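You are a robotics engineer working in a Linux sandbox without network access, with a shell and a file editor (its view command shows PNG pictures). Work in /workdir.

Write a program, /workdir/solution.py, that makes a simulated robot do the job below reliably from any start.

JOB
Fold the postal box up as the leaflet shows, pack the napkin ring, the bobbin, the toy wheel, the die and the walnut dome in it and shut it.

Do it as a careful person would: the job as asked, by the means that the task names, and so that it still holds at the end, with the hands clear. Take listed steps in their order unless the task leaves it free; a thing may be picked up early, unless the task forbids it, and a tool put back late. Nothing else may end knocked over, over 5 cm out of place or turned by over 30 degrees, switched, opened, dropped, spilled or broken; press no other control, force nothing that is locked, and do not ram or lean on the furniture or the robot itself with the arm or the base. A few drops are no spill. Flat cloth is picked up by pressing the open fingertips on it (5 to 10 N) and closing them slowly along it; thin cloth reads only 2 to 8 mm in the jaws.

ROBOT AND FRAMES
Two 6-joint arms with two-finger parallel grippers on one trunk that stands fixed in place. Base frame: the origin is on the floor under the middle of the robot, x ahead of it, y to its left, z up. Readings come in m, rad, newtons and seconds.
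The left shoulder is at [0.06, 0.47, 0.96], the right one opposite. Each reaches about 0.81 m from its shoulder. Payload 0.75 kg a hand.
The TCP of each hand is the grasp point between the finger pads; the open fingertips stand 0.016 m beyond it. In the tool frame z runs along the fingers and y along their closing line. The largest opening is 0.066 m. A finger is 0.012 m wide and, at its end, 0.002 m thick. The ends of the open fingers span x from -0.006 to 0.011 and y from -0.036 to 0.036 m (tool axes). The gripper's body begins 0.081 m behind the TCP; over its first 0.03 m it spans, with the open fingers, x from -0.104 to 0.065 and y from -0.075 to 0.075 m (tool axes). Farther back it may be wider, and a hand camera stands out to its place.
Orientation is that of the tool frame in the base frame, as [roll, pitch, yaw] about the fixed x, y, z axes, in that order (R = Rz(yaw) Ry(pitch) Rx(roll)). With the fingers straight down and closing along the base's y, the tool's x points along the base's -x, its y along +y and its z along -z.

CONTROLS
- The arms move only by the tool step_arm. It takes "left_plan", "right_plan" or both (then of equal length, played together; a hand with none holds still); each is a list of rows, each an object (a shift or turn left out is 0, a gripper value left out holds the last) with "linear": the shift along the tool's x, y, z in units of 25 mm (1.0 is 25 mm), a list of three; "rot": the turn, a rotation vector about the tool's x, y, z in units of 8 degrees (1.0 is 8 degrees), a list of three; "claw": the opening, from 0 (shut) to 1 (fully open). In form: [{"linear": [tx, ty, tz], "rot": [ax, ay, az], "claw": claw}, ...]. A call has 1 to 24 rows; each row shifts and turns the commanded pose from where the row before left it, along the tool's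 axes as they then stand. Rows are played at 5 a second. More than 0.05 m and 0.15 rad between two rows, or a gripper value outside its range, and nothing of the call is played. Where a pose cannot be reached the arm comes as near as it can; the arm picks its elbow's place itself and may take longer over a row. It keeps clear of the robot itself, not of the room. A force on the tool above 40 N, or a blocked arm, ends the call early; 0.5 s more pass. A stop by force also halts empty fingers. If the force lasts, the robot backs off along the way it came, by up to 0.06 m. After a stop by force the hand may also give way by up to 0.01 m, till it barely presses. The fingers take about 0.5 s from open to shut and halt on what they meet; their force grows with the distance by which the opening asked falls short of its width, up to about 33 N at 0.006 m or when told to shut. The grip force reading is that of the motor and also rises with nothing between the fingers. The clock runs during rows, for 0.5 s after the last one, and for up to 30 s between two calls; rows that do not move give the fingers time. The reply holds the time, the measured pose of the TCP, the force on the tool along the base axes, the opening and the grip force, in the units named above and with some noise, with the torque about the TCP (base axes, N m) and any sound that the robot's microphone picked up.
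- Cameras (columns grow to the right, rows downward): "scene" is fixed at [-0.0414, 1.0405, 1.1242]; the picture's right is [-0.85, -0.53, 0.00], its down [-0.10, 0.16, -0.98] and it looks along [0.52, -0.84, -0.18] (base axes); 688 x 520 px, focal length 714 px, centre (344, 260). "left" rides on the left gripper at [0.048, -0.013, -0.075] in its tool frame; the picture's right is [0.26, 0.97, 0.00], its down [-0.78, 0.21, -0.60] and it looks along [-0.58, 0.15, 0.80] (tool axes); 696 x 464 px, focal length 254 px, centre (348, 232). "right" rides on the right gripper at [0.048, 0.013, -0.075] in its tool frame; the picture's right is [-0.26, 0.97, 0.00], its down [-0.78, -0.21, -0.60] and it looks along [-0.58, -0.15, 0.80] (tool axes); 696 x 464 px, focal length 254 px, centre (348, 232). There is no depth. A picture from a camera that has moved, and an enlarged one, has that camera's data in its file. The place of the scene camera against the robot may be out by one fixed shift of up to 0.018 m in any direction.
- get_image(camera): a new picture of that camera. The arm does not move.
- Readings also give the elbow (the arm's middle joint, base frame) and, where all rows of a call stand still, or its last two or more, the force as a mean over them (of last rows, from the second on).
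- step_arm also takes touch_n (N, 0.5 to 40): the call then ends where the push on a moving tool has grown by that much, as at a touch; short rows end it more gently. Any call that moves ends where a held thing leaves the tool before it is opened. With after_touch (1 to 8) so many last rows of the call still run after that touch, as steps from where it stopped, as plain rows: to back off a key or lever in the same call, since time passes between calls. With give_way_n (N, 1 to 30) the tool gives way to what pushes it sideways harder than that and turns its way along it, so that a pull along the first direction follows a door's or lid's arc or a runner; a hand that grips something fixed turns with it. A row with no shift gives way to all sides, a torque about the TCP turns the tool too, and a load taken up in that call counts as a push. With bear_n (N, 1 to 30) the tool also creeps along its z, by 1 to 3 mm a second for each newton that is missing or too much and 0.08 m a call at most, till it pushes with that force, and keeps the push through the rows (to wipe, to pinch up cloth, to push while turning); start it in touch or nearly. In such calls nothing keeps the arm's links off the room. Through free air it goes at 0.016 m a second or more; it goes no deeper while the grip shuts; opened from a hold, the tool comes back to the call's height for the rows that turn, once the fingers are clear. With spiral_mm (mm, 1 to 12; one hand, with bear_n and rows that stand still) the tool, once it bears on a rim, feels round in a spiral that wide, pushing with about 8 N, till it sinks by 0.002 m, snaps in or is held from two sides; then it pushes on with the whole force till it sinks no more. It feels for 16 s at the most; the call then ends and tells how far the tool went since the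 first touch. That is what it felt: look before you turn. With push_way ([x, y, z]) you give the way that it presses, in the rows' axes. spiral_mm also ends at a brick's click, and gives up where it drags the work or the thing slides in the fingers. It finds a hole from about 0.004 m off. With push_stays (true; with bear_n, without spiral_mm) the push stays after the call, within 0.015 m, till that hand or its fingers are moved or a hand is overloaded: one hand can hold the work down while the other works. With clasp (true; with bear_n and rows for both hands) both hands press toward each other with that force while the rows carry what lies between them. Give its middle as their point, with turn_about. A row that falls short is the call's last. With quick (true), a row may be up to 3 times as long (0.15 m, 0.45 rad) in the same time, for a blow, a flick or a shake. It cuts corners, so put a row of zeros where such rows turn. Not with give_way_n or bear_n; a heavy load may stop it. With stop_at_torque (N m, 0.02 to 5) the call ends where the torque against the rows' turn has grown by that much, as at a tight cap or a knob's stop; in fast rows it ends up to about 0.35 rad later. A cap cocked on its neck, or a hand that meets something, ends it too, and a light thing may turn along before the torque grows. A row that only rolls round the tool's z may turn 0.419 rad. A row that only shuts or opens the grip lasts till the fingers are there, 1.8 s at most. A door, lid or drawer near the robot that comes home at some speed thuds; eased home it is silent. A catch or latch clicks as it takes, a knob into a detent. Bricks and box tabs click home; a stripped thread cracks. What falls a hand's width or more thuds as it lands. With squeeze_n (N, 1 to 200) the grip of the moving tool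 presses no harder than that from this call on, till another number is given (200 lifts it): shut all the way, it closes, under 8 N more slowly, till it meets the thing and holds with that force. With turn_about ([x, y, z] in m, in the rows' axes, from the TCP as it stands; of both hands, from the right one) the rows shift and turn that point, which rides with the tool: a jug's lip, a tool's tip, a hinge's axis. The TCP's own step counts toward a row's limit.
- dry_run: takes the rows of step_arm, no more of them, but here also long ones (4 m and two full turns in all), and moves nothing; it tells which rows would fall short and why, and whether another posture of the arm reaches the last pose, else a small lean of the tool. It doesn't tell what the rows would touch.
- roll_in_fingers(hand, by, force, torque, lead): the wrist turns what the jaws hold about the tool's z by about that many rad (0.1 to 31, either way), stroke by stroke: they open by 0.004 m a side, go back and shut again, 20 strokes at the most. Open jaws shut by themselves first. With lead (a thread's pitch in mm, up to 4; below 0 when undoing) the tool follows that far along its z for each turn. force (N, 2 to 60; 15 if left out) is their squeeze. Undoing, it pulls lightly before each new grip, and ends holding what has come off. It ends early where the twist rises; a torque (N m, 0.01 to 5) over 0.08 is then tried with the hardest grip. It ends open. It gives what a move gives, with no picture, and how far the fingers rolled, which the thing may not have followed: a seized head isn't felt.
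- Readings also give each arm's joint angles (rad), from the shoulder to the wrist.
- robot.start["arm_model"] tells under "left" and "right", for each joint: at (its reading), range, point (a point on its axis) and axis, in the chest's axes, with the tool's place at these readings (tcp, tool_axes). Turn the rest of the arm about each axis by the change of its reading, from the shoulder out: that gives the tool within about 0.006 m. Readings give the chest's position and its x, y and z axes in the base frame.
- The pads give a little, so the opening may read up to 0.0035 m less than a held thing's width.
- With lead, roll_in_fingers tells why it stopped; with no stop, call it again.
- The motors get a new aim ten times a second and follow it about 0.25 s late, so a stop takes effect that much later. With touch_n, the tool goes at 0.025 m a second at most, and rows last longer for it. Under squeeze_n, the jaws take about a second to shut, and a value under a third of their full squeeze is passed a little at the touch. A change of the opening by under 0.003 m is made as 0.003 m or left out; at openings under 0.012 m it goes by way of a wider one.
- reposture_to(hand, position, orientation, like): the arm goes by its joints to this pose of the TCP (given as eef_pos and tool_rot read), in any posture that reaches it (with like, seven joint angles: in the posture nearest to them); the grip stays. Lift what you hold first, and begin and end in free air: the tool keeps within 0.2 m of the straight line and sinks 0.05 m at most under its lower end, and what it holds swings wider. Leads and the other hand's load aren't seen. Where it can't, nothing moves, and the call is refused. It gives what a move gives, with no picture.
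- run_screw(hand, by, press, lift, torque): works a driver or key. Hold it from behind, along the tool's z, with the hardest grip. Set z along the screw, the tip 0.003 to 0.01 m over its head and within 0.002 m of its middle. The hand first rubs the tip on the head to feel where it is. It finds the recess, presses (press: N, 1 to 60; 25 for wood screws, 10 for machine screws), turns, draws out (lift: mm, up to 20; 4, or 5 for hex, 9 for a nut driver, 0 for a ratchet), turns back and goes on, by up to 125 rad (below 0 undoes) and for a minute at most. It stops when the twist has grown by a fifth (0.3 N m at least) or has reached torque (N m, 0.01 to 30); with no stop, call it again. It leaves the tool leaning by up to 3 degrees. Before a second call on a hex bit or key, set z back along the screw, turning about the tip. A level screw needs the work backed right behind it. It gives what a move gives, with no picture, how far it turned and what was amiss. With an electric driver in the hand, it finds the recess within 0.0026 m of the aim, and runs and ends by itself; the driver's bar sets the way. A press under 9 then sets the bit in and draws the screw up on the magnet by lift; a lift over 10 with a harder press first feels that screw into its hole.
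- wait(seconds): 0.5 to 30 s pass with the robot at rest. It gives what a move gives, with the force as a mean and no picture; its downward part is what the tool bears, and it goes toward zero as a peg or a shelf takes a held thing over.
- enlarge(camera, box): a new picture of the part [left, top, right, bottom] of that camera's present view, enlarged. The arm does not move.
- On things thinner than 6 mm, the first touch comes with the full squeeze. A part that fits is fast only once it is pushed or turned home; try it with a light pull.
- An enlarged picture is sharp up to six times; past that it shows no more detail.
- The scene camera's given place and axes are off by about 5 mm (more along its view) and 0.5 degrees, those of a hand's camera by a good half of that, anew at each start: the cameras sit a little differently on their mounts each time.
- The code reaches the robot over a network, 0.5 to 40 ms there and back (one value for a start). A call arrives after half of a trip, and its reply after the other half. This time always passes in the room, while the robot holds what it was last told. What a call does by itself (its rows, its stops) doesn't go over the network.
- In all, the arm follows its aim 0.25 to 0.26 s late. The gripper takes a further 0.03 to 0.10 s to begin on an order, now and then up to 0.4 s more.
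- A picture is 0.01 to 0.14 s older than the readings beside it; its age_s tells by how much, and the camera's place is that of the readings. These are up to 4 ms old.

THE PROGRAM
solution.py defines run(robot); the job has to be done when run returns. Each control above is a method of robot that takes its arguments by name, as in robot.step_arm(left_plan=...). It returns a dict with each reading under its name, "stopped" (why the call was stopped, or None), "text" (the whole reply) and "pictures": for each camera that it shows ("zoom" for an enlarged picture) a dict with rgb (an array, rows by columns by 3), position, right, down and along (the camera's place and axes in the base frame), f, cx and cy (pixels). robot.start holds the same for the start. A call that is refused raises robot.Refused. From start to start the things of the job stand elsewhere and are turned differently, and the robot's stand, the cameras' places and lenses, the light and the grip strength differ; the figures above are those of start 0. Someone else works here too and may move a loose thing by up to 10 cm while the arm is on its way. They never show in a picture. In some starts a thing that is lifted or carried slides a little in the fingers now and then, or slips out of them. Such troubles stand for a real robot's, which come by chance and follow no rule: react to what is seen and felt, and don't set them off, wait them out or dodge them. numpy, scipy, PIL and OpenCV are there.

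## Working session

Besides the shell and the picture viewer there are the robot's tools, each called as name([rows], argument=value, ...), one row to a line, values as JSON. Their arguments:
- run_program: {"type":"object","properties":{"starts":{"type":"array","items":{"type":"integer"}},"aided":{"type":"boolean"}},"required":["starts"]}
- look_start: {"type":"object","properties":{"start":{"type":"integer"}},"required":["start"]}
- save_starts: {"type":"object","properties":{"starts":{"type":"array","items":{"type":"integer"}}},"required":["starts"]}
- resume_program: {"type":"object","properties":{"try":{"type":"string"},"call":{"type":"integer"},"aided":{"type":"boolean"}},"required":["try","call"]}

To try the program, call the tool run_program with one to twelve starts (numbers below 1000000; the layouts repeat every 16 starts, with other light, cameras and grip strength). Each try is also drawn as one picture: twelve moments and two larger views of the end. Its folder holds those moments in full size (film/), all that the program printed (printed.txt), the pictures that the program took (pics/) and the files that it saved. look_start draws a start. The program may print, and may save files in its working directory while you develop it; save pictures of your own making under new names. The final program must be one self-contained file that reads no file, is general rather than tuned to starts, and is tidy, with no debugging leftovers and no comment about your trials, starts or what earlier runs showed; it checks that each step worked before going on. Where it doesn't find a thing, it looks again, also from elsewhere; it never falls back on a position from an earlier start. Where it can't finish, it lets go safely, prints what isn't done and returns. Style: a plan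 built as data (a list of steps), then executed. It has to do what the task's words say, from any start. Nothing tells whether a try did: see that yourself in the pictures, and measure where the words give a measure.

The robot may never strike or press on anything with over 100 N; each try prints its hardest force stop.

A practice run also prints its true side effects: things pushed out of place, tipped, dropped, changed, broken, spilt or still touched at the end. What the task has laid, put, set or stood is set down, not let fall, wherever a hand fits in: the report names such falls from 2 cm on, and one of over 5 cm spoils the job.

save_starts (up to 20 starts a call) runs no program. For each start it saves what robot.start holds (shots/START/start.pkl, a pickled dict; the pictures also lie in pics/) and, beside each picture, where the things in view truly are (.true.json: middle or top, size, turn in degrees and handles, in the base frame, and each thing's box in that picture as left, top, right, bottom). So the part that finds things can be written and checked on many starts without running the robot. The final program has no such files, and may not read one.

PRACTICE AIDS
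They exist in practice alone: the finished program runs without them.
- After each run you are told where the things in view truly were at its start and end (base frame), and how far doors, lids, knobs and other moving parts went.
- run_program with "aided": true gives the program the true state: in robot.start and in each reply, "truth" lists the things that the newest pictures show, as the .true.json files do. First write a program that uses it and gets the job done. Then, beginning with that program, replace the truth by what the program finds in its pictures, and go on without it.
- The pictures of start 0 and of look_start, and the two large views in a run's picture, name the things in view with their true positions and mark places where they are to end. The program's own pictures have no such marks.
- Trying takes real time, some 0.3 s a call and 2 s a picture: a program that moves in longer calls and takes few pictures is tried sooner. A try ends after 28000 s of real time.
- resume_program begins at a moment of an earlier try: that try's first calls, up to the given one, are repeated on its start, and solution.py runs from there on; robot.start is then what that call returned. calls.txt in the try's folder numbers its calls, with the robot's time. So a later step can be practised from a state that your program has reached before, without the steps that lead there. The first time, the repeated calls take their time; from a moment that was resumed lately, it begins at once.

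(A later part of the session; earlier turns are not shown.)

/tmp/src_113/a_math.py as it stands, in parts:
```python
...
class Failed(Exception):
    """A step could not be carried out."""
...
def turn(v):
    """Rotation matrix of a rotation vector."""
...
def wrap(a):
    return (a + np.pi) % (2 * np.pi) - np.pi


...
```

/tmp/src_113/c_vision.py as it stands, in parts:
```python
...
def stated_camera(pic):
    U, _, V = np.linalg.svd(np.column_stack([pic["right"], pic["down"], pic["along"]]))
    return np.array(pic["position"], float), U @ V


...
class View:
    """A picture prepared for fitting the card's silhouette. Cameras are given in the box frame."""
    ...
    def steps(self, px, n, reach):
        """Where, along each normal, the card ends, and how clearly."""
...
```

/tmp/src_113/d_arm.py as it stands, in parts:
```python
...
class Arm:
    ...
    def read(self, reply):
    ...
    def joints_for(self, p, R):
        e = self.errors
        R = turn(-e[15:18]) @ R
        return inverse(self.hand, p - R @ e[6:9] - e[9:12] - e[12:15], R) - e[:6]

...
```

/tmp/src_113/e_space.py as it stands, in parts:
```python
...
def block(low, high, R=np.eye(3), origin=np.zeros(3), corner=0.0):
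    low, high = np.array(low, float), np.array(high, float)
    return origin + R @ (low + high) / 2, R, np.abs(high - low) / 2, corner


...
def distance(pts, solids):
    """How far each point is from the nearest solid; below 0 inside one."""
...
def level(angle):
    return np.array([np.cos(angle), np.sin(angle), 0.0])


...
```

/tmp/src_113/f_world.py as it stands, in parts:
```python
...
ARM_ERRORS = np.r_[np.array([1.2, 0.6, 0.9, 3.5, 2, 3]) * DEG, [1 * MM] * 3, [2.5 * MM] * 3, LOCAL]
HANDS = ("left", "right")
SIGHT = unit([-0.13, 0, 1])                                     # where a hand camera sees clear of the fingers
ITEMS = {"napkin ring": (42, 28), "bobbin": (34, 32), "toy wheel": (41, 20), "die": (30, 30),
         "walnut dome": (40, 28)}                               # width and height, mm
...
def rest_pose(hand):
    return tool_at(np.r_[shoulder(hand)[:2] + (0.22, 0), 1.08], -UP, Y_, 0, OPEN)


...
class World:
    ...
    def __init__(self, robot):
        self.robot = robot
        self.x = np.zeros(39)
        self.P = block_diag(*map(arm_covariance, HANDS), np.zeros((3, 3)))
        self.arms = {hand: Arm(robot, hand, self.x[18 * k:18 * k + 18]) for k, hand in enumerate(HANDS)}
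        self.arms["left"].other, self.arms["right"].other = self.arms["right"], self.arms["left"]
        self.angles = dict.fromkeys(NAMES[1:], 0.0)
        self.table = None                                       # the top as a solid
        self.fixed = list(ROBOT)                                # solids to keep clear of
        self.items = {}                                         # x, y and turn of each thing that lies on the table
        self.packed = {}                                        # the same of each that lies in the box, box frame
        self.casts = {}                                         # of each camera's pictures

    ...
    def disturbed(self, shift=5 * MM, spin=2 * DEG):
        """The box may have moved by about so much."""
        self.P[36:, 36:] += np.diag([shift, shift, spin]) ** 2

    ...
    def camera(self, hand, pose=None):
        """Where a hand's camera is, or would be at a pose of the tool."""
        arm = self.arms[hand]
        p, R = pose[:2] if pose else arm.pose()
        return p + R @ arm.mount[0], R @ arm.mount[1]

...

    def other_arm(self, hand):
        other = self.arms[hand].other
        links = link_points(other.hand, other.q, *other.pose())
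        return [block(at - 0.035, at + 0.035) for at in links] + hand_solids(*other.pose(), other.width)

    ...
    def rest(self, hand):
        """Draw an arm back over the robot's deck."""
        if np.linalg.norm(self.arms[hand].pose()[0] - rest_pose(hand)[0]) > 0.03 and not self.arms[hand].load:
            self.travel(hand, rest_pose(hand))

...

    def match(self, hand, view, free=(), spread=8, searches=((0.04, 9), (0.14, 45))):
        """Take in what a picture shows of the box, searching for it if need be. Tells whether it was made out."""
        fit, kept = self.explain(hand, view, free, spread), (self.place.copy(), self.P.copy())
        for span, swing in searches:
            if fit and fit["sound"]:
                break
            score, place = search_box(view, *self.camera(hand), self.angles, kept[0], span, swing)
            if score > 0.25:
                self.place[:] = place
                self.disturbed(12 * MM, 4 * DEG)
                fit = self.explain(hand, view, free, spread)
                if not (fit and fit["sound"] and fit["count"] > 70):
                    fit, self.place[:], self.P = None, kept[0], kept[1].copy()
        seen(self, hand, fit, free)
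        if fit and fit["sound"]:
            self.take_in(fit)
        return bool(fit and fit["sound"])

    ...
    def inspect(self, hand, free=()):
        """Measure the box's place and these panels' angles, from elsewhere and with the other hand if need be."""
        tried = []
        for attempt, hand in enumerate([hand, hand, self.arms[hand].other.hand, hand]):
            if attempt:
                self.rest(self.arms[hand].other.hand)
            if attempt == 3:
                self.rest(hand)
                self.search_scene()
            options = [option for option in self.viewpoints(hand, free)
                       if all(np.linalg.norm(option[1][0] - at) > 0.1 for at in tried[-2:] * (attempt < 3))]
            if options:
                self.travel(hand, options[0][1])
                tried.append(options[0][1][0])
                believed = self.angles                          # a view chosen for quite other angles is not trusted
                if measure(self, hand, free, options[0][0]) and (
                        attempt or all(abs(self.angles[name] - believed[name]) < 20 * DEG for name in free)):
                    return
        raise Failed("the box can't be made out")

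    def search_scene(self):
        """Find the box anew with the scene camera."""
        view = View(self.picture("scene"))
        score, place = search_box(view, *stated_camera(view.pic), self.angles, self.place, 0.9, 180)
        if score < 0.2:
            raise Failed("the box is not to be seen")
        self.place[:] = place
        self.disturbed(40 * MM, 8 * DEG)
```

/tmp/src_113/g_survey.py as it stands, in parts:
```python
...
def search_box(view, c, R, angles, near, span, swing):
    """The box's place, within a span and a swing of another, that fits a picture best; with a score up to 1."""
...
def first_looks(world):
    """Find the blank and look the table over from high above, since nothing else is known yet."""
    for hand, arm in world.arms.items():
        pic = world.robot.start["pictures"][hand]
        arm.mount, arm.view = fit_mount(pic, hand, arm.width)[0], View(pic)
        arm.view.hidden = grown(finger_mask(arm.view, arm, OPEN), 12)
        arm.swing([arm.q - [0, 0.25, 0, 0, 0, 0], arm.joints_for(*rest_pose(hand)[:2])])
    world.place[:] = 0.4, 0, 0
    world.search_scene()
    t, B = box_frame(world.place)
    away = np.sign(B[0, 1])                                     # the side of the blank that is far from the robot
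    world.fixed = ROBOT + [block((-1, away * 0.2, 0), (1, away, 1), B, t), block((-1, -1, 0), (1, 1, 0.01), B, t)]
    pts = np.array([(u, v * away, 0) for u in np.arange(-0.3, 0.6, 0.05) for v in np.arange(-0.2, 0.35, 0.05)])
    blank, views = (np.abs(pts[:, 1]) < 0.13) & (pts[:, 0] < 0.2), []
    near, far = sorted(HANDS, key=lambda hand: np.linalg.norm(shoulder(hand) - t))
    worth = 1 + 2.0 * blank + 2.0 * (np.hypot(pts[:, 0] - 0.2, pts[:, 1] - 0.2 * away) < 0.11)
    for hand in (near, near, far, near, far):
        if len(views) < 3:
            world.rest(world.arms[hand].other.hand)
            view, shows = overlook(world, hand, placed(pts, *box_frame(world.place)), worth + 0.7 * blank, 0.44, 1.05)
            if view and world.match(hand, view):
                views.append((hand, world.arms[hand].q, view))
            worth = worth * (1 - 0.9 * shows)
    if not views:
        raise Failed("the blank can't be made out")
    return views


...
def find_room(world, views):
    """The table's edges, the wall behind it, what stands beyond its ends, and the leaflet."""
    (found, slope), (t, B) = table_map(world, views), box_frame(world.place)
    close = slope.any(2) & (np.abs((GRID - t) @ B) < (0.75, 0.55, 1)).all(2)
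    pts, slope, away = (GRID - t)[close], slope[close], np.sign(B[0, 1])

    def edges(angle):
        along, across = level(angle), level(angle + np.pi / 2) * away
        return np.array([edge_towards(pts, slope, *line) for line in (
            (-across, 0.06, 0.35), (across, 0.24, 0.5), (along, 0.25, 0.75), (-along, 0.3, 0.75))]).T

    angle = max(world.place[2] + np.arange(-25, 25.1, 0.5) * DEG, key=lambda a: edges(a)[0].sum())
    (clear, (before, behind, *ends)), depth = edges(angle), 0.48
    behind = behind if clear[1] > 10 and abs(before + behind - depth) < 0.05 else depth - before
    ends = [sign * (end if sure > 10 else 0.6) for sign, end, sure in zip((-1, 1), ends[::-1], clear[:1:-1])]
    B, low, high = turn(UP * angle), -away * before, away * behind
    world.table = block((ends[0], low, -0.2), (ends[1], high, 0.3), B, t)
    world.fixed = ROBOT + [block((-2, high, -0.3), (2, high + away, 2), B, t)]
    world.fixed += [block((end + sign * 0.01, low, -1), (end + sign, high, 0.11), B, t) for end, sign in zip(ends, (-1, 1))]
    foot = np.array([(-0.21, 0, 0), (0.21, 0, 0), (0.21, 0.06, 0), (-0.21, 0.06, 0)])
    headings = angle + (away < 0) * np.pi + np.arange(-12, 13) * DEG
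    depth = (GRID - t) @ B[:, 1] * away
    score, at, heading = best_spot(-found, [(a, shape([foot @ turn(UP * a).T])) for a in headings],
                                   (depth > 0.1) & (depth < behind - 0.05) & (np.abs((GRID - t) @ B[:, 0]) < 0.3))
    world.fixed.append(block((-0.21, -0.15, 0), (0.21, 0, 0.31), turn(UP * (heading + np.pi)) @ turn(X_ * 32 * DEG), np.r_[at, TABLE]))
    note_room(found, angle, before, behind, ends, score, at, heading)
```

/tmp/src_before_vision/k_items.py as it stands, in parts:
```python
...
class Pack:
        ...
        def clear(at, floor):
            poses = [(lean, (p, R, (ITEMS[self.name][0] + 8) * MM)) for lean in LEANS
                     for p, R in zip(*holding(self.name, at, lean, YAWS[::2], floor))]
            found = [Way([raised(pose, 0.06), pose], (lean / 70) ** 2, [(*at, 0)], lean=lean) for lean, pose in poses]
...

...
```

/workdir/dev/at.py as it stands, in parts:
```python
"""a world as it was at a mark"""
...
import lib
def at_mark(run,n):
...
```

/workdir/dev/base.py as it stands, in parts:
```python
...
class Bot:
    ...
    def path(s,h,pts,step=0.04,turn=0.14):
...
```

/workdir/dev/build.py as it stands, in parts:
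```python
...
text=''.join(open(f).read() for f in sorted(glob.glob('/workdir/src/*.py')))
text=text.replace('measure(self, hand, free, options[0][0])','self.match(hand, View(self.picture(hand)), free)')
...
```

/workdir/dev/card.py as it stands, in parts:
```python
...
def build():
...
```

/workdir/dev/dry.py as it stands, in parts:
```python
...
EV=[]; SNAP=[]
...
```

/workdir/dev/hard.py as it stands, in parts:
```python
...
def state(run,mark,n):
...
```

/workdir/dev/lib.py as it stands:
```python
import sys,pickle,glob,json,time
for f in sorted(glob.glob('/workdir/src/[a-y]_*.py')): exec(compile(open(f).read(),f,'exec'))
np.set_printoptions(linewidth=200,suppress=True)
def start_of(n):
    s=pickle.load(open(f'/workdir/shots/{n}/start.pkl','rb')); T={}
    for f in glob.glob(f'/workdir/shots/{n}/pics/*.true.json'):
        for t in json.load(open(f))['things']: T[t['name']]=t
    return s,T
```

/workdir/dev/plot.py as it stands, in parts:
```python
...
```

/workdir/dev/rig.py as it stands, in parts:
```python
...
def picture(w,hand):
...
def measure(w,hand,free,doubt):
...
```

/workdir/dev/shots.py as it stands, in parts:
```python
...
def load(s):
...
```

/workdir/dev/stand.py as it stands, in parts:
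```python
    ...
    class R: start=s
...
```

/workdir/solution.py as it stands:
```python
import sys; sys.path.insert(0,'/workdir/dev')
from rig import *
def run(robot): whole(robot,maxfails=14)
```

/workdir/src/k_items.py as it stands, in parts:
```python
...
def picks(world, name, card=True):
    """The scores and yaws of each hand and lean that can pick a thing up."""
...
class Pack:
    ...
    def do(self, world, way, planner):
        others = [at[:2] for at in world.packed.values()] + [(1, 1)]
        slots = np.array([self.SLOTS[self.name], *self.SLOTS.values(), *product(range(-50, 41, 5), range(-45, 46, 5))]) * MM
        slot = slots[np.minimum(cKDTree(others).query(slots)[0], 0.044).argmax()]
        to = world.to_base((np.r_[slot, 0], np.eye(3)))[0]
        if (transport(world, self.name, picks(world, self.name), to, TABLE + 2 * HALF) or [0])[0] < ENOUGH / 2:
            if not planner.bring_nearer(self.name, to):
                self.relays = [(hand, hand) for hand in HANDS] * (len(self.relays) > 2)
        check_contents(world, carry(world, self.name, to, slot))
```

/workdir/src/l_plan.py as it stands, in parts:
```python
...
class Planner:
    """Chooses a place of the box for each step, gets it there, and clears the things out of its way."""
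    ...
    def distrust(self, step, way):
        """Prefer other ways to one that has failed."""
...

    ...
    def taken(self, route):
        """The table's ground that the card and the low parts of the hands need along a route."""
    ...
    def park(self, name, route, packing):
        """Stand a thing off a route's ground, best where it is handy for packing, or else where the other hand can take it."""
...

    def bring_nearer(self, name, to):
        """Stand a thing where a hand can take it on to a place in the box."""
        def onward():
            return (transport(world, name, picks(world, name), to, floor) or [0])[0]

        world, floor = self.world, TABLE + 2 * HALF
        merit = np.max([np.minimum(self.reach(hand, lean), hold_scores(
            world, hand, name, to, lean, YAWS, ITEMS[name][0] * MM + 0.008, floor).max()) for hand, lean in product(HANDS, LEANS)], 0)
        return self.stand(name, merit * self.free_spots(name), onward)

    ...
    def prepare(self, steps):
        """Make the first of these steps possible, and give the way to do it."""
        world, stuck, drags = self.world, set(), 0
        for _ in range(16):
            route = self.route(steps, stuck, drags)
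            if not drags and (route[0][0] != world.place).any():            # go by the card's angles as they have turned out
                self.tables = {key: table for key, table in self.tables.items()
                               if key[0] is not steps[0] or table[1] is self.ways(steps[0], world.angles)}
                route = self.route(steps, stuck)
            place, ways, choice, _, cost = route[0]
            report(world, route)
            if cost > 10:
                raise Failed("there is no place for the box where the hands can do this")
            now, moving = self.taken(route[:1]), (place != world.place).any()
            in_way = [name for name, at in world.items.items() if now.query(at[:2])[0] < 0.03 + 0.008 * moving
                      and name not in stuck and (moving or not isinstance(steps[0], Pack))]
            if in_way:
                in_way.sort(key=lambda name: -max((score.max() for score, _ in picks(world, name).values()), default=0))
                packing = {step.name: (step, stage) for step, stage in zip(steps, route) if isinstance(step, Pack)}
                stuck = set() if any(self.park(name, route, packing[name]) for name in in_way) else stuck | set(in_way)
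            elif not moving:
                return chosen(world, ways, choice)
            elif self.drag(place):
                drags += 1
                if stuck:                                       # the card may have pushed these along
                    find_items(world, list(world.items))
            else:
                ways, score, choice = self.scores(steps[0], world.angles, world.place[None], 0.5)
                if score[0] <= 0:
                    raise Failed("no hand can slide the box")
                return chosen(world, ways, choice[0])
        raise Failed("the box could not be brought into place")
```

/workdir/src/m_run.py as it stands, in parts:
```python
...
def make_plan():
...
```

```bash
cd /workdir; cat > /tmp/t.py <<'E'
import sys; sys.path.insert(0,'/workdir/dev')
from shots import *
import re
from PIL import Image
for d in sorted(glob.glob('/workdir/runs/11[56]*/')):
    P=pickle.load(open(d+'pics.pkl','rb')); it=list(P.items() if isinstance(P,dict) else enumerate(P))
    k,p=next((k,p) for k,p in it if p.get('f',0)>400)
    m=re.search(r'box: \(([-\d.]+), ([-\d.]+), ([-\d.]+)',open(d+'out.txt').read()); true=np.array([float(x) for x in m.groups()])
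    n=k if isinstance(k,int) and os.path.exists(d+f'p{k:04d}.png') else 4
    view=View(dict(p,rgb=cv2.imread(d+f'p{n:04d}.png')[...,::-1].copy()))
    s,pl=search_box(view,*stated_camera(view.pic),dict.fromkeys(NAMES[1:],0.),np.array([.4,0,0]),.9,180)
    print(d[-12:],round(s,2),(pl[:2]-true[:2]).round(3),round(wrap(pl[2]-true[2]*DEG)/DEG))
E
python /tmp/t.py; ls runs/116_start42/pics | head; grep -n "def measure" -A14 src/*.py dev/rig.py | head -60
```

```text
115_start29/ 0.57 [ 0.002 -0.013] 2
115_start31/ 0.63 [0.008 0.021] -2
115_start34/ 0.63 [-0.009 -0.01 ] 0
115_start35/ 0.52 [0.021 0.007] 4
115_start37/ 0.63 [ 0.014 -0.039] 2
115_start38/ 0.55 [-0.007 -0.026] -1
000_left.json
000_left.png
000_right.json
000_right.png
000_scene.json
000_scene.png
005_scene.json
005_scene.png
007_right.json
007_right.png
dev/rig.py:64:def measure(w,hand,free,doubt):
dev/rig.py-65-    view=View(w.picture(hand)); print(f'  doubt {doubt:.1f}',end=''); return w.match(hand,view,free)
dev/rig.py-66-def note_room(found,angle,before,behind,ends,score,at,heading): print(f'  room angle {angle/DEG:.1f} before {before:.3f} behind {behind:.3f} ends {np.round(ends,2)} leaflet {score:.2f} {at.round(3)} {heading/DEG:.0f}')
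dev/rig.py-67-def item_error(w,name,at): return ((at[:2]-TRUE[name]['centre'][:2]-(w.place-true_place())[:2])/MM).round(1) if name in TRUE else ''
dev/rig.py-68-def note_items(w,fits): print('  items',' '.join(f'{k[:3]} {c:.1f} {s:.2f} {item_error(w,k,at)}' for k,(c,s,at) in fits.items()))
dev/rig.py-69-def note_spot(w,name,score,at,costs):
dev/rig.py-70-    if SHOTS: SHOTS[-1]['name']=name
dev/rig.py-71-    print(f'  {w.robot.n} spot {name} {score:.2f} moved {((at-w.items[name])[:2]/MM).round(1)} err {item_error(w,name,at)}',{k[:3]:round(float(v),1) for k,v in costs.items()})
dev/rig.py-72-def note_packed(w,gone):
dev/rig.py-73-    print(f'  {w.robot.n} packed', list(w.packed), 'GONE' if gone else '', list(gone))
dev/rig.py-74-lib.note_packed=note_packed
dev/rig.py-75-_stock=take_stock
dev/rig.py-76-def counted_stock(w,step):
dev/rig.py-77-    OPT['fails']=OPT.get('fails',0)+1
dev/rig.py-78-    if OPT['fails']>OPT.get('maxfails',2): raise SystemExit[ WARN:0@1.593] global loadsave.cpp:275 findDecoder imread_('/workdir/runs/115_start39/p0004.png'): can't open/read file: check file path/integrity
Traceback (most recent call last):
  File "/tmp/t.py", line 10, in <module>
    view=View(dict(p,rgb=cv2.imread(d+f'p{n:04d}.png')[...,::-1].copy()))
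                         ~~~~~~~~~~~~~~~~~~~~~~~~~~~~~^^^^^^^^^^
TypeError: 'NoneType' object is not subscriptable
```

```bash
cd /workdir; cat > /tmp/t.py <<'E'
import sys; sys.path.insert(0,'/workdir/dev')
from shots import *
import re
def pic_of(f):
    j=json.load(open(f[:-4]+'.json')); return dict({k:(np.array(v) if isinstance(v,list) else v) for k,v in j.items()},rgb=cv2.imread(f)[...,::-1].copy())
for d in sorted(glob.glob('/workdir/runs/11[56]*/')):
    m=re.search(r'box: \(([-\d.]+), ([-\d.]+), ([-\d.]+)',open(d+'out.txt').read()); true=np.array([float(x) for x in m.groups()])
    print(d[-12:],end=' ')
    for f in sorted(glob.glob(d+'pics/*_scene.png'))[:2]+[d+'pics/000_right.png',d+'pics/000_left.png']:
        view=View(pic_of(f))
        s,pl=search_box(view,*stated_camera(view.pic),dict.fromkeys(NAMES[1:],0.),np.array([.4,0,0]),.9,180)
        print(f'| {s:.2f} {np.linalg.norm(pl[:2]-true[:2])*1e3:4.0f} {round(wrap(pl[2]-true[2]*DEG)/DEG):4d}',end=' ')
    print()
E
python /tmp/t.py; cat dev/build.py | head -60
```

```text
115_start29/ | 0.56   13    2 | 0.57   13    2 | 0.38   26    2 | 0.24  748 -178 
115_start31/ | 0.63   22   -2 | 0.63   22   -2 | 0.36   14   -2 | 0.35   49    4 
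115_start34/ | 0.62   11    0 | 0.63   13    0 | 0.34   61 -126 | 0.33   59   -6 
115_start35/ | 0.50   21   -2 | 0.52   22    4 | 0.34   29   -2 | 0.27  112 -104 
115_start37/ | 0.64   41    2 | 0.63   41    2 | 0.44   11    2 | 0.40   63  176 
115_start38/ | 0.55   23    5 | 0.55   27   -1 | 0.31   20    5 | 0.33  119  143 
115_start39/ | 0.49   32    5 | 0.50   32    5 | 0.35   28   -1 | 0.30    9   -1 
115_start40/ | 0.50   11    0 | 0.43   11    0 | 0.45   40    0 | 0.24 1093    0 
115_start46/ | 0.80    9    1 | 0.80    9    1 | 0.61   23    1 | 0.26  780  175 
115_start48/ | 0.93    6    1 | 0.93    6    1 | 0.70   13   -5 | 0.26   24 -179 
116_start36/ | 0.66    6    2 | 0.66    6    2 | 0.24  441  152 | 0.27   71  -88 
116_start41/ | 0.60   35    1 | 0.61   35    1 | 0.38    7    7 | 0.29   45  163 
116_start42/ | 0.53    3   -1 | 0.24   62   71 | 0.24  533   17 | 0.24  198 -115 
116_start43/ | 0.61   26    5 | 0.63   30    5 | 0.44   12   -1 | 0.37   28   -1 
116_start44/ | 0.52    6    3 | 0.54    6    3 | 0.32    9    3 | 0.28  756 -165 
116_start45/ | 0.50   31    2 | 0.51   30    2 | 0.22  471  158 | 0.25   97  -94 
116_start47/ | 0.67    7    4 | 0.68    7    4 | 0.22  513  -20 | 0.27  165  118 
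116_start49/ | 0.52   19    0 | 0.52   19    0 | 0.37   17   -6 | 0.29 1089   18 
116_start50/ | 0.55   34    0 | 0.57   38    0 | 0.28   14   -6 | 0.26  744   -6 
116_start55/ | 0.52   21   -1 | 0.53   21   -1 | 0.29  683  179 | 0.28   12   -1 
116_start56/ | 0.48   38    0 | 0.49   38    0 | 0.41   40    0 | 0.29  717 -168 
116_start62/ | 0.66   48    1 | 0.65   48    1 | 0.65   16    1 | 0.31  777  163 
"""concatenate src into one file without the logging calls"""
import glob,re,ast,sys
text=''.join(open(f).read() for f in sorted(glob.glob('/workdir/src/*.py')))
text=text.replace('measure(self, hand, free, options[0][0])','self.match(hand, View(self.picture(hand)), free)')
lines=text.split('\n'); drop=set()
for node in ast.walk(ast.parse(text)):
    if isinstance(node,ast.Expr) and isinstance(node.value,ast.Call) and isinstance(node.value.func,ast.Name) and node.value.func.id in('note','report','seen','note_room','note_items','note_spot','note_trouble','note_packed'):
        drop|=set(range(node.lineno-1,node.end_lineno))
text='\n'.join(l for i,l in enumerate(lines) if i not in drop)
tree=ast.parse(text)
assert not re.search(r'\b(note\w*|report|seen|measure)\(',text)
open(sys.argv[1] if len(sys.argv)>1 else '/workdir/solution.py','w').write(text)
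print(len(text.split('\n')),'lines; longest',max(map(len,text.split('\n'))))
```

```bash
cd /workdir; cp -r src /tmp/src_116; python - <<'E'
import sys; sys.path.insert(0,'/workdir/dev'); from ed import *
sub('src/f_world.py','''    def search_scene(self):
        """Find the box anew with the scene camera."""
        view = View(self.picture("scene"))
        score, place = search_box(view, *stated_camera(view.pic), self.angles, self.place, 0.9, 180)
        if score < 0.2:
            raise Failed("the box is not to be seen")
        self.place[:] = place
        self.disturbed(40 * MM, 8 * DEG)''','''    def search_scene(self, *earlier):
        """Find the box anew with the scene camera, or in an earlier picture that shows more of it."""
        score, place = max((search_box(View(pic), *stated_camera(pic), self.angles, self.place, 0.9, 180)
                            for pic in (self.picture("scene"), *earlier)), key=lambda found: found[0])
        if score > 0.2:
            self.place[:] = place
        self.disturbed(40 * MM, 8 * DEG)''')
sub('src/f_world.py','''        tried = []
        for attempt, hand in enumerate([hand, hand, self.arms[hand].other.hand, hand]):
            if attempt:
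                self.rest(self.arms[hand].other.hand)
            if attempt == 3:
                self.rest(hand)
                self.search_scene()
''','''        tried = []
        for attempt, hand in enumerate([hand, hand, self.arms[hand].other.hand, hand]):
            kept = self.place.copy()
            if attempt:
                self.rest(self.arms[hand].other.hand)
            if attempt == 3:
                self.rest(hand)
                self.search_scene()
''')
sub('src/f_world.py','''                    return
        raise Failed("the box can't be made out")''','''                    return
            if attempt == 3 and not self.match(hand, View(self.picture(hand)), free, searches=SEARCHES):
                self.place[:] = kept
        raise Failed("the box can't be made out")''')
sub('src/f_world.py','''    def match(self, hand, view, free=(), spread=8, searches=((0.04, 9), (0.14, 45))):''','''    def match(self, hand, view, free=(), spread=8, searches=SEARCHES[:2]):''')
sub('src/f_world.py','''HANDS = ("left", "right")
''','''HANDS = ("left", "right")
SEARCHES = (0.04, 9), (0.14, 45), (0.3, 180)                    # how far round a place the box is searched: m, degrees
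''')
sub('src/g_survey.py','''    world.search_scene()
''','''    world.search_scene(*world.robot.start["pictures"].values())
''')
sub('src/g_survey.py','''            if view and world.match(hand, view):''','''            if view and world.match(hand, view, searches=SEARCHES[:2 if views else 3]):''')
sub('src/g_survey.py','''    world.fixed += [block((end + sign * 0.01, low, -1), (end + sign, high, 0.11), B, t) for end, sign in zip(ends, (-1, 1))]
''','''    world.close = world.fixed + [block((end + sign * off, low, -1), (end + sign, high, top), B, t)
                                 for end, sign in zip(ends, (-1, 1)) for off, top in ((0.03, 0.05), (0.06, 0.11))]
    world.fixed += [block((end + sign * 0.01, low, -1), (end + sign, high, 0.11), B, t) for end, sign in zip(ends, (-1, 1))]
''')
sub('src/g_survey.py','''    world.fixed.append(block((-0.21, -0.15, 0), (0.21, 0, 0.31), turn(UP * (heading + np.pi)) @ turn(X_ * 32 * DEG), np.r_[at, TABLE]))
''','''    facing, at = turn(UP * (heading + np.pi)), np.r_[at, TABLE]
    whole, board, prop = (block((-half, -thick, 0), (half, 0, 0.31), facing @ turn(X_ * 32 * DEG), at)
                          for half, thick in ((0.21, 0.15), (0.21, 0.012), (0.15, 0.15)))
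    world.fixed.append(whole)
    world.close += [board, prop, block((-0.21, -0.19, 0), (0.21, 0, 0.006), facing, at)]
''')
sub('src/f_world.py','''        self.items = {}                                         # x, y and turn''','''        self.close = None                                       # the same without room to spare
        self.items = {}                                         # x, y and turn''')
sub('src/f_world.py','''    def other_arm(self, hand):''','''    def closely(self, work, *args):
        """Do something by the close outline of the leaflet and the benches, to get at a thing beside them."""
        wide, self.fixed = self.fixed, self.close
        try:
            return work(*args)
        finally:
            self.fixed = wide

    def other_arm(self, hand):''')
sub('src/k_items.py','''            if not planner.bring_nearer(self.name, to):
''','''            if not (planner.bring_nearer(self.name, to) or world.closely(planner.bring_nearer, self.name, to)):
''')
sub('src/l_plan.py','''    def bring_nearer(self, name, to):''','''    def free(self, name, route, packing):
        """Get a thing out of a nook, or else take away one of the things that hem it in."""
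        items = self.world.items
        near = sorted((np.linalg.norm((at - items[name])[:2]), other) for other, at in items.items() if other != name)
        return self.world.closely(self.park, name, route, packing[name]) or any(
            self.park(other, route, packing[other]) for apart, other in near if apart < 0.11)

    def bring_nearer(self, name, to):''')
sub('src/l_plan.py','''            if cost > 10:
                raise Failed("there is no place for the box where the hands can do this")
''','''            packing = {step.name: (step, stage) for step, stage in zip(steps, route) if isinstance(step, Pack)}
            if cost > 10 and isinstance(steps[0], Pack) and not freed and self.free(steps[0].name, route, packing):
                freed, steps[0].relays = True, list(product(HANDS, HANDS))
                continue
            if cost > 10:
                raise Failed("there is no place for the box where the hands can do this")
''')
sub('src/l_plan.py','''                packing = {step.name: (step, stage) for step, stage in zip(steps, route) if isinstance(step, Pack)}
                stuck = set()''','''                stuck = set()''')
sub('src/l_plan.py','''        world, stuck, drags = self.world, set(), 0
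''','''        world, stuck, drags, freed = self.world, set(), 0, False
''')
E
cat dev/s.sh; sed -n 1,63p dev/rig.py | cut -c1-220; sed -n 78,140p dev/rig.py | cut -c1-220
```

```text
#!/bin/bash
# s.sh run call k1 [levels] [opts]
cat > /workdir/solution.py <<F
import sys; sys.path.insert(0,'/workdir/dev')
from rig import *
def run(robot):
    w,k=begin(robot,'$1',$2,${5:-maxfails=1}); go(w,k,$3,levels={$4})
F
from lib import *
import lib, traceback
from stand import room_from_truth
class Counted:
    """counts the robot's calls so that a try can be resumed at a mark"""
    def __init__(s,robot,n=0): s.r=robot; s.n=n; s.start=robot.start; s.Refused=robot.Refused; s.truth={}; s.clock=0
    def __getattr__(s,k):
        if k.startswith('_'): raise AttributeError(k)
        def call(**o):
            s.n+=1; r=getattr(s.r,k)(**o); s.clock=r.get('clock',s.clock)
            if r.get('pictures'): s.truth={t['name']:t for t in r.get('truth',[])}; TRUE.update(s.truth)
            for l in r['text'].split('\n'):
                if re.search('(?i)sound|microphone|click|thud|crack',l): print('   SOUND',s.n,l[:100])
            if k=='step_arm' and 'w' in OPT:
                h='left' if 'left_plan' in o else 'right'; a=OPT['w'].arms[h]
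                LOG.append(dict(n=s.n,h=h,aim=inverse(h,*a.command),goal=a.goal.copy(),sense=a.sense.copy(),bias=a.bias.copy(),trim=a.trim.copy(),boost=a.boost,rows=len(o[h+'_plan']),r={k:v for k,v in r.items() if k.star
            for key in r:
                if 'out of reach' in key: print('   CLIP',s.n,r[key][:100])
            if r.get('stopped'): print('   STOP',s.n,r['stopped'][:120])
            return r
        return call
LOG=[]; LAST={}; SHOTS=[]; TRUE={}; OPT=dict(level=1,sync=True,scene=False)
def tell(w):
    d={k[11:]:round(t['now']) for k,t in w.robot.truth.items() if 'now' in t}
    for k,t in w.robot.truth.items():
        if k=='postal box': d['box']=(*t['centre'][:2],(t['yaw']-90)%360,t['tilt'])
        if k in ITEMS: d[k]=(*t['centre'],t['tilt'])
    def differs(a,b): return a!=b if np.isscalar(a) or np.isscalar(b) else (np.abs(np.subtract(a,b))>([.0025,.0025,1.5 if a[2]>1 else .002,1.5])).any()
    ch={k:v for k,v in d.items() if differs(LAST.get(k,0),v)}; LAST.update(ch)
    if ch: print('   T',w.robot.n,str(ch).replace("'",''))
_picture=World.picture
def picture(w,hand):
    pic=_picture(w,hand); n=w.robot.n
    cv2.imwrite(f'p{n:04d}.png',pic['rgb'][...,::-1])
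    if hand=='scene': tell(w); return pic
    a=w.arms[hand]
    SHOTS.append(dict(n=n,hand=hand,pic={k:v for k,v in pic.items() if k!='rgb'},cam=w.camera(hand),x=w.x.copy(),P=w.P.copy(),angles=dict(w.angles),q=a.q.copy(),width=a.width,mount=a.mount,travel=a.travel,truth=dict(TRUE
    tell(w); return pic
World.picture=picture
def true_angles(w): return {**w.angles,**{k[11:]:t['now']*DEG for k,t in TRUE.items() if 'now' in t and k[11:] in PANELS}}
def true_place(): t=TRUE['postal box']; return np.r_[t['centre'][:2],wrap((t['yaw']-90)*DEG)]
def scene_shot(w):
    pic=OPT['scenepic']; c,R=stated_camera(pic); t,B=box_frame(w.place)
    px,d=project(pic,c,R,t+B@(-.04,0,.06)); h=pic['f']*.17/d
    box=[int(max(0,px[0]-h*1.3)),int(max(0,px[1]-h)),int(min(688,px[0]+h*1.3)),int(min(520,px[1]+h))]
    z=w.robot.enlarge(camera='scene',box=box)['pictures']['zoom']; cv2.imwrite(f's{w.robot.n:04d}.png',z['rgb'][...,::-1]); tell(w)
def note(w,arm,tag,level=1):
    if w is None: print('     ',tag,arm.force.round()); return
    t=[(w.point_in_box(arm.tip(f))/MM).round(1) for f in (1,-1)]; g=arm.pose(arm.goal); p=arm.pose()
    B=box_frame(w.place)[1]
    print(f'  {w.robot.n} {tag}: {arm.hand[0]} tips {t[0]} {t[1]} lag {((g[0]-p[0])@B/MM).round(1)} F {(arm.force@B).round()} w {arm.width/MM:.1f}/{arm.opening/MM:.1f} sq {arm.squeeze:.0f}'.replace('  ',' ').replace('  '
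    if level>1 and OPT['level']>1:
        if OPT['scene']: scene_shot(w)
        else: w.picture(arm.hand)
def report(w,route):
    B=w.table[1]; f=lambda pl:f'{(pl[:2]@B[:2,:2]*[1,-1]).round(3)} {pl[2]/DEG:.0f}'
    pl,ways,ch,_,c=route[0]; way=ways[ch[0]]; way.hand=HANDS[ch[1]]
    print(f'  route from {f(w.place)} ->',f(pl) if (pl!=w.place).any() else 'here',way.hand,f'cost {way.cost:.2f} score {1.3-c**(1/3):.2f}',{k:v for k,v in way.__dict__.items() if k in('most','flip','tilt','grip','top','
def seen(w,hand,fit,free):
    if SHOTS: SHOTS[-1]['free']=list(free)
    if fit is None: print(f'  {w.robot.n} look: no fit'); return
    ta=true_angles(w); x=w.x+fit['gain']@fit['x'][:6]; e=x[36:]-true_place() if TRUE else np.zeros(3)
    print(f"  {w.robot.n} look {hand[0]} n {fit['count']} good {fit['good']:.2f}{'' if fit['sound'] else ' UNSOUND'} dx {(fit['x'][:3]/MM).round(1)} err {(e[:2]/MM).round(1)} {wrap(e[2])/DEG:.1f}",{k:(round(fit['angles']
    if OPT['fails']>OPT.get('maxfails',2): raise SystemExit
    _stock(w,step)
def note_trouble(w,e):
    if not isinstance(e,(Failed,w.robot.Refused)): print('BUG'); traceback.print_exc(file=sys.stdout,limit=-3,chain=False)
lib.note_trouble=note_trouble; lib.take_stock=counted_stock; lib.note_room=note_room; lib.note_items=note_items; lib.note_spot=note_spot
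lib.note=note; lib.report=report; lib.seen=seen; lib.measure=measure
def state(w,k):
    d={k:v for k,v in w.__dict__.items() if k not in('robot','arms')}
    return pickle.dumps((d,{h:{k:v for k,v in a.__dict__.items() if k not in('robot','errors','view','other')} for h,a in w.arms.items()},LAST,TRUE,k))
def mark(w,k,extra=''):
    open(f'mark{w.robot.n}.pkl','wb').write(state(w,k)); print('MARK',w.robot.n,f'{w.robot.clock:.0f}s {time.time()-OPT["t0"]:.0f}s  [{k}]',extra); done()
def begin(robot,run=None,call=0,**opt):
    sys.stdout=open('out.txt','w',buffering=1); OPT.update(opt,t0=time.time())
    w=World(Counted(robot,call)); k=0; OPT['w']=w
    if run:
        d,arms,last,true,k=pickle.load(open(glob.glob(f'/workdir/runs/{run}*/mark{call}.pkl')[0],'rb'))
        w.x[:]=d.pop('x'); w.__dict__.update(d); LAST.update(last); TRUE.update(true)
        for h,a in w.arms.items():
            a.__dict__.update(arms[h])
            if 'doubt' not in arms[h]: a.bias=np.zeros(6); a.doubt[:6,:6]*=2
        pics=pickle.load(open(glob.glob(f'/workdir/runs/{run}*/pics.pkl')[0],'rb'))
    else: pics=robot.start['pictures']; TRUE.update({t['name']:t for t in robot.start.get('truth',[])})
    pickle.dump(pics,open('pics.pkl','wb')); OPT['scenepic']=pics['scene']
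    for h,a in w.arms.items(): a.view=View(pics[h]); a.view.hidden=grown(finger_mask(a.view,a,OPEN),12)
    return w,k
def truth_survey(w):
    pics=w.robot.start['pictures']
    for h,a in w.arms.items(): a.mount,g=fit_mount(pics[h],h,a.width); print(h,g)
    room_from_truth(w,TRUE); w.disturbed(.005,.02); w.rest('left'); w.inspect('right'); w.rest('right'); w.inspect('left')
def go(w,k0,k1=99,levels={},plan=None):
    plan=plan or make_plan(); P=Planner(w)
    try:
        for k in range(k0,min(k1,len(plan))):
            OPT['step']=k; OPT['level']=levels.get(k,1); mark(w,k,plan[k].what); carry_out(w,P,plan[k:])
        mark(w,k+1,'end')
    except (Exception,SystemExit): traceback.print_exc(file=sys.stdout,limit=-3,chain=False)
    finally: done()
def whole(robot,k1=99,levels={},**opt):
    w,k=begin(robot,**opt)
    try: survey(w)
    except Exception: traceback.print_exc(file=sys.stdout); return done()
    go(w,0,k1,levels)
    for h in HANDS:
        with suppress(Failed): w.rest(h)
def done(): pickle.dump(SHOTS,open('shots.pkl','wb')); pickle.dump(LOG,open('log.pkl','wb'))
```

```bash
cd /workdir; python - <<'E'
import sys; sys.path.insert(0,'/workdir/dev'); from ed import *
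sub('src/f_world.py','''                    return
            if attempt == 3 and not self.match(hand, View(self.picture(hand)), free, searches=SEARCHES):
                self.place[:] = kept
        raise Failed("the box can't be made out")''','''                    return
        self.place[:] = kept
        raise Failed("the box can't be made out")''')
sub('src/f_world.py','''                if measure(self, hand, free, options[0][0]) and (''','''                if measure(self, hand, free, options[0][0], SEARCHES[:2 + (attempt > 1)]) and (''')
sub('dev/rig.py','''def measure(w,hand,free,doubt):''','''def measure(w,hand,free,doubt,searches):''')
sub('dev/rig.py','''return w.match(hand,view,free)''','''return w.match(hand,view,free,searches=searches)''')
sub('dev/build.py','''text=text.replace('measure(self, hand, free, options[0][0])','self.match(hand, View(self.picture(hand)), free)')''','''text=text.replace('measure(self, hand, free, options[0][0], ','self.match(hand, View(self.picture(hand)), free, searches=')''')
sub('dev/rig.py','''        pics=pickle.load(open(glob.glob(f'/workdir/runs/{run}*/pics.pkl')[0],'rb'))
''','''        pics=pickle.load(open(glob.glob(f'/workdir/runs/{run}*/pics.pkl')[0],'rb')); w.close=w.close or closer(w)
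''')
open('dev/lib.py','a').write('''
def closer(w):
    f=list(w.fixed); c,R,half,_=f[-1]; foot=c-R@[0,-.075,.155]; Rz=R@turn(-X_*32*DEG)
    f[-1:]=[block((-.21,-.012,0),(.21,0,.31),R,foot),block((-.21,-.19,0),(.21,0,.006),Rz,foot),block((-.15,-.15,0),(.15,0,.31),R,foot)]
    ends=f[4:6]; del f[4:6]
    for c,B,half,_ in ends:
        s=np.sign((c-w.table[0])@B[:,0])
        f.append((c+B[:,0]*s*.05,B,half,0)); f.append((c+B[:,0]*s*.02-UP*.06,B,half,0))
    return f
''')
E
cat dev/dry.py | cut -c1-200
```

```text
"""the planner on a layout without the robot: python dev/dry.py start..."""
import sys; sys.path.insert(0,'/workdir/dev')
from stand import *
import lib, traceback
from plot import *
V=int(os.environ.get('V',0)) if (os:=__import__('os')) else 0
EV=[]; SNAP=[]
def sd(w,p): return (np.array(p[:2])@w.table[1][:2,:2]*[1,-1]).round(2)
def snap(w,tag): SNAP.append((tag,w.place.copy(),dict(w.angles),{k:v.copy() for k,v in {**w.items,**w.contents()}.items()}))
def carry(w,name,to,slot=None):
    floor=TABLE+2*HALF*(slot is not None); c=transport(w,name,picks(w,name),to,floor)
    if c is None: raise Failed('no hand can bring '+name)
    at=w.items[name]; w.items[name]=np.r_[to[:2],c[4]]
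    w.record(name,w.items[name])
    EV.append(('P' if slot is not None else 'p')+name[0]+f'{c[1][0].upper()}{abs(c[2])}:{c[0]:.1f}'); V and print('   carry',name,sd(w,at),'->',sd(w,to),c[1],c[2],round(c[0],2)); snap(w,'carry '+name)
def slide(self,way,arm,end):
    w=self.world; EV.append(f'D{np.linalg.norm((end-w.place)[:2])*100:.0f}'); V and print('   drag',sd(w,w.place),'->',sd(w,end),round(end[2]/DEG),arm.hand)
    w.place[:]=end+RNG.normal(size=3)*[.005,.005,.025]; snap(w,'drag')
lib.find_items=lambda w,names,*a,**k:(EV.append('F'),V and print('   find',names,getattr(w,'stuck',None)))
lib.check_contents=lambda *a:None
lib.carry=carry; Planner.slide=slide; lib.report=lambda w,r:None; lib.note_packed=lambda *a:None
def run(n):
    global RNG; RNG=np.random.default_rng(n); EV.clear(); SNAP.clear(); t0=time.time()
    w=offline(n); P=Planner(w); plan=make_plan(); snap(w,'start'); low=[]
    try:
        for k,s in enumerate(plan):
            way=P.prepare(plan[k:]); sc=P.scores(s,w.angles,w.place[None],.5)[1][0]; low.append((round(sc,2),k))
            V and print(k,s.what,way.hand,sd(w,w.place),round(w.place[2]/DEG),round(sc,2))
            EV.append(str(k)) if EV[-1:] and not EV[-1].isdigit() else 0
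            for t in range(4*isinstance(s,Pack)):
                try: s.do(w,way,P); break
                except Failed as e:
                    if t==3: raise
                    EV.append('X'); P.distrust(s,way); way=P.prepare(plan[k:])
            w.angles=s.result(w.angles); w.place[:]+=RNG.normal(size=3)*[.002,.002,.01]
    except Failed as e: EV.append('FAILED '+s.what+': '+str(e)); snap(w,'failed')
    print(n,f'{time.time()-t0:.0f}s',' '.join(EV),'low',[(float(a),b) for a,b in sorted(low)[:3]],flush=True)
    import resource; print('  rss',resource.getrusage(0).ru_maxrss//1024)
    return w
def draw(w,name):
    tiles=[]; B=w.table[1][:2,:2]
    def px(p): s,d=(np.atleast_2d(p)[:,:2]@B*[1,-1]).T; c=w.table[0][:2]@B*[1,-1]; return np.c_[190-(s-c[0])*300,100-(d-c[1])*300].round().astype('i4')
    for tag,pl,ang,items in SNAP[:20]:
        im=np.full((230,380,3),255,'u1')
        for c,R,h,_ in [w.table]+w.fixed:
            cv2.polylines(im,[cv2.convexHull(px(c+np.array(list(product((1,-1),repeat=3)))*h@R.T))],True,(150,150,150))
        t,Bb=box_frame(pl)
        for k,(R,at) in panel_frames(ang).items(): cv2.polylines(im,[px((PANELS[k]['poly']@R[:,:2].T+at)@Bb.T+t)],True,(40,100,160))
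        for k,at in items.items(): cv2.circle(im,tuple(map(int,px(at)[0])),6,(0,0,200)); cv2.putText(im,k[0],tuple(map(int,px(at)[0]+(-4,4))),0,.35,(0,0,0))
        cv2.putText(im,tag,(3,12),0,.4,(0,0,0)); tiles.append(im)
    tiles+=[tiles[0]*0]*(-len(tiles)%4); cv2.imwrite(name,np.vstack([np.hstack(tiles[i:i+4]) for i in range(0,len(tiles),4)]))
if __name__=='__main__':
    for n in map(int,sys.argv[1:]): draw(run(n),f'/tmp/dry{n}.png')
```

```bash
cd /workdir; cat > dev/nook.py <<'E'
"""packing after a thing has been moved, without the robot: python dev/nook.py run n"""
from hard import *
import dry
from dry import EV
import copy
def pack_all(w,P,plan,k0):
    EV.clear()
    try:
        for k in range(k0,28):
            s=plan[k]; s.relays=list(product(HANDS,HANDS))
            for t in range(6):
                way=None
                try: way=P.prepare(plan[k:]); s.do(w,way,P); break
                except Failed as e:
                    EV.append('X'+str(e)[:6])
                    if t==4: raise
                    if way: P.distrust(s,way)
            if k>=k0+NEXT: break
        return True
    except Failed as e: EV.append('FAILED '+s.what+': '+str(e))
NEXT=0
dry.RNG=np.random.default_rng(0)
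if __name__=='__main__':
    if sys.argv[1]=='known':
        NEXT=9
        for run,mark,n in (('116_start43',855,867),('116_start56',786,837)):
            w,k=state(run,mark,n); w.close=closer(w); t0=time.time(); pack_all(w,Planner(w),make_plan(),k); print(run,round(time.time()-t0),*EV,flush=True)
    else:
      rng=np.random.default_rng(1)
      for run in sys.argv[2:]:
        marks={pickle.load(open(f,'rb'))[4]:int(os.path.basename(f)[4:-4]) for f in glob.glob(f'/workdir/runs/{run}*/mark*.pkl')}
        w,k,_=at_mark(run,marks[23]); w.close=w.close or closer(w); P=Planner(w); plan=make_plan()
        for h,a in w.arms.items(): a.q=a.joints_for(*rest_pose(h)[:2]); a.goal=a.q.copy()
        for trial in range(int(sys.argv[1])):
            k=rng.integers(23,28); v,_,_=at_mark(run,marks[k]); w.x[:]=v.x; w.items,w.packed,w.angles=v.items,v.packed,v.angles; name=plan[k].name
            for _ in range(300):                 # only the harder places
                at=w.items[name]+rng.uniform(.03,.1)*level(rng.uniform(0,7)); p=np.r_[at[:2],TABLE+.004]; was=w.items[name]
                if distance(p[None],[w.table])[0]>-.02 or distance(p[None],w.close)[0]<.025: continue
                if min([np.linalg.norm((at-o)[:2]) for n,o in w.items.items() if n!=name]+[1])<.045 or P.taken(()).query(at[:2])[0]<.025: continue
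                w.items[name]=at; best=lambda:max([s.max() for s,_ in picks(w,name,card=False).values()]+[0]); a,b=best(),w.closely(best)
                if b>0 and a<.6: break
                w.items[name]=was
            else: continue
            P.failed.clear(); P.passed_on.clear(); t0=time.time(); ok=pack_all(w,P,plan,k)
            print(run,k,at[:2].round(3),round(a,2),round(b,2),f'{time.time()-t0:.0f}s',*EV,flush=True)
E
(timeout 500 python dev/nook.py 6 116_start47 116_start45 116_start50 116_start62 > /tmp/n1.txt 2>&1 &) ; timeout 500 python dev/nook.py known; cat /tmp/n1.txt
```

```text
116_start43 103 pbL34:0.9 PbL12:1.2 PtR0:0.4 PdR34:0.8 PwR34:0.2
116_start56 18 ptR42:0.4 Xthere  ptR34:0.5 Xthere  ptR34:0.5 Xthere  ptR34:0.5 Xthere  ptR34:0.5 Xthere  FAILED pack the napkin ring: there is no place for the box where the hands can do this
116_start47 25 [ 0.651 -0.074] 0.11 0.11 6s ptR42:0.1 PtR24:0.5
116_start47 25 [0.607 0.011] 0.22 0.22 8s D7 ptL49:0.2 PtL24:0.5
116_start47 25 [ 0.633 -0.137] 0.21 0.21 2s D6 PtR34:0.2
116_start47 24 [ 0.611 -0.167] 0.52 0.52 3s PbR34:0.3
116_start47 25 [ 0.643 -0.065] 0.26 0.26 6s ptR42:0.2 PtR24:0.5
116_start47 25 [0.618 0.037] 0.25 0.25 4s ptL42:0.2 PtL12:0.8
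116_start45 25 [ 0.675 -0.126] 0.18 0.18 7s ptR42:0.2 PtR34:0.2
116_start45 27 [ 0.684 -0.131] 0.27 0.27 11s pwR49:0.3 PwR24:0.7
116_start45 27 [ 0.641 -0.068] 0.46 0.46 10s pwR49:0.4 PwR24:0.5
116_start45 27 [ 0.611 -0.191] 0.47 0.47 1s PwR24:0.2
116_start45 26 [ 0.638 -0.184] 0.15 0.15 1s PdR34:0.1
116_start45 23 [ 0.575 -0.046] 0.55 0.55 5s D16 D2 D1 PnR42:0.2
116_start50 25 [ 0.571 -0.063] 0.04 0.04 10s ptR24:0.0 PtR24:0.5
116_start50 24 [ 0.683 -0.111] 0.15 0.15 2s PbR49:0.1
116_start50 27 [ 0.634 -0.185] 0.41 0.41 2s PwR24:0.4
116_start50 24 [ 0.671 -0.081] 0.14 0.14 2s PbR49:0.1
116_start50 23 [ 0.661 -0.109] 0.42 0.42 3s D17 PnR42:0.4
116_start50 25 [ 0.646 -0.12 ] 0.37 0.37 1s PtR42:0.1
116_start62 24 [0.638 0.339] 0.54 1.26 7s PbL34:0.5
```

```bash
cd /workdir; cat > /tmp/t.py <<'E'
import sys; sys.path.insert(0,'/workdir/dev')
from nook import *
w,k=state('116_start56',786,837); w.close=closer(w); w.fixed=w.close
why(w,'napkin ring',top=10)
print({k:(round(s.max(),2),round(y[s.argmax()]/DEG)) for k,(s,y) in picks(w,'napkin ring').items()})
for i,f in enumerate(w.fixed): print(i,f[0].round(2),f[2].round(3))
E
python /tmp/t.py; cat /tmp/n1.txt | tail -6
```

```text
(np.float64(-0.004642370156943798), 'right', 34, np.int64(260), np.float64(0.37), [-4.0, -5.0, 68.0], [4, 4, 2])
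(np.float64(-0.004724509082734585), 'right', -34, np.int64(55), np.float64(-0.01), [-5.0, -4.0, 54.0], [4, 4, 2])
(np.float64(-0.004848758690059185), 'right', -24, np.int64(60), np.float64(-0.02), [-5.0, -4.0, 54.0], [4, 4, 2])
(np.float64(-0.004906012676656246), 'right', -12, np.int64(110), np.float64(-0.02), [-5.0, 3.0, 23.0], [4, 4, 4])
(np.float64(-0.004913142882287502), 'right', -56, np.int64(70), np.float64(0.22), [-4.0, -5.0, 54.0], [25, 4, 14])
(np.float64(-0.004924178123474121), 'right', -49, np.int64(75), np.float64(0.33), [-5.0, -5.0, 65.0], [4, 4, 2])
(np.float64(-0.004979531280696392), 'right', -56, np.int64(65), np.float64(0.14), [-5.0, -5.0, 51.0], [25, 4, 2])
(np.float64(-0.005092988722026348), 'right', -12, np.int64(105), np.float64(-0.03), [-5.0, 1.0, 26.0], [4, 4, 4])
(np.float64(-0.005094851367175579), 'right', -42, np.int64(75), np.float64(0.34), [-5.0, -5.0, 65.0], [4, 4, 2])
(np.float64(-0.005127786658704281), 'right', -24, np.int64(80), np.float64(0.23), [-5.0, -3.0, 56.0], [4, 4, 2])
{}
0 [-0.06  0.    0.81] [0.242 0.61  0.033]
1 [0.06 0.47 0.88] [0.09  0.09  0.045]
2 [ 0.06 -0.47  0.88] [0.09  0.09  0.045]
3 [ 0.88 -0.8   1.59] [2.   0.5  1.15]
4 [ 0.44 -0.39  0.87] [0.21  0.006 0.155]
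5 [ 0.45 -0.39  0.74] [0.21  0.095 0.003]
6 [ 0.48 -0.43  0.83] [0.15  0.075 0.155]
7 [-0.46 -1.08  0.3 ] [0.495 0.246 0.555]
8 [-0.44 -1.06  0.24] [0.495 0.246 0.555]
9 [1.11 0.47 0.3 ] [0.495 0.246 0.555]
10 [1.08 0.45 0.24] [0.495 0.246 0.555]
116_start50 27 [ 0.634 -0.185] 0.41 0.41 2s PwR24:0.4
116_start50 24 [ 0.671 -0.081] 0.14 0.14 2s PbR49:0.1
116_start50 23 [ 0.661 -0.109] 0.42 0.42 3s D17 PnR42:0.4
116_start50 25 [ 0.646 -0.12 ] 0.37 0.37 1s PtR42:0.1
116_start62 24 [0.638 0.339] 0.54 1.26 7s PbL34:0.5
116_start62 26 [0.616 0.313] 0.38 1.3 9s pdL49:0.4 PdR49:0.0
```

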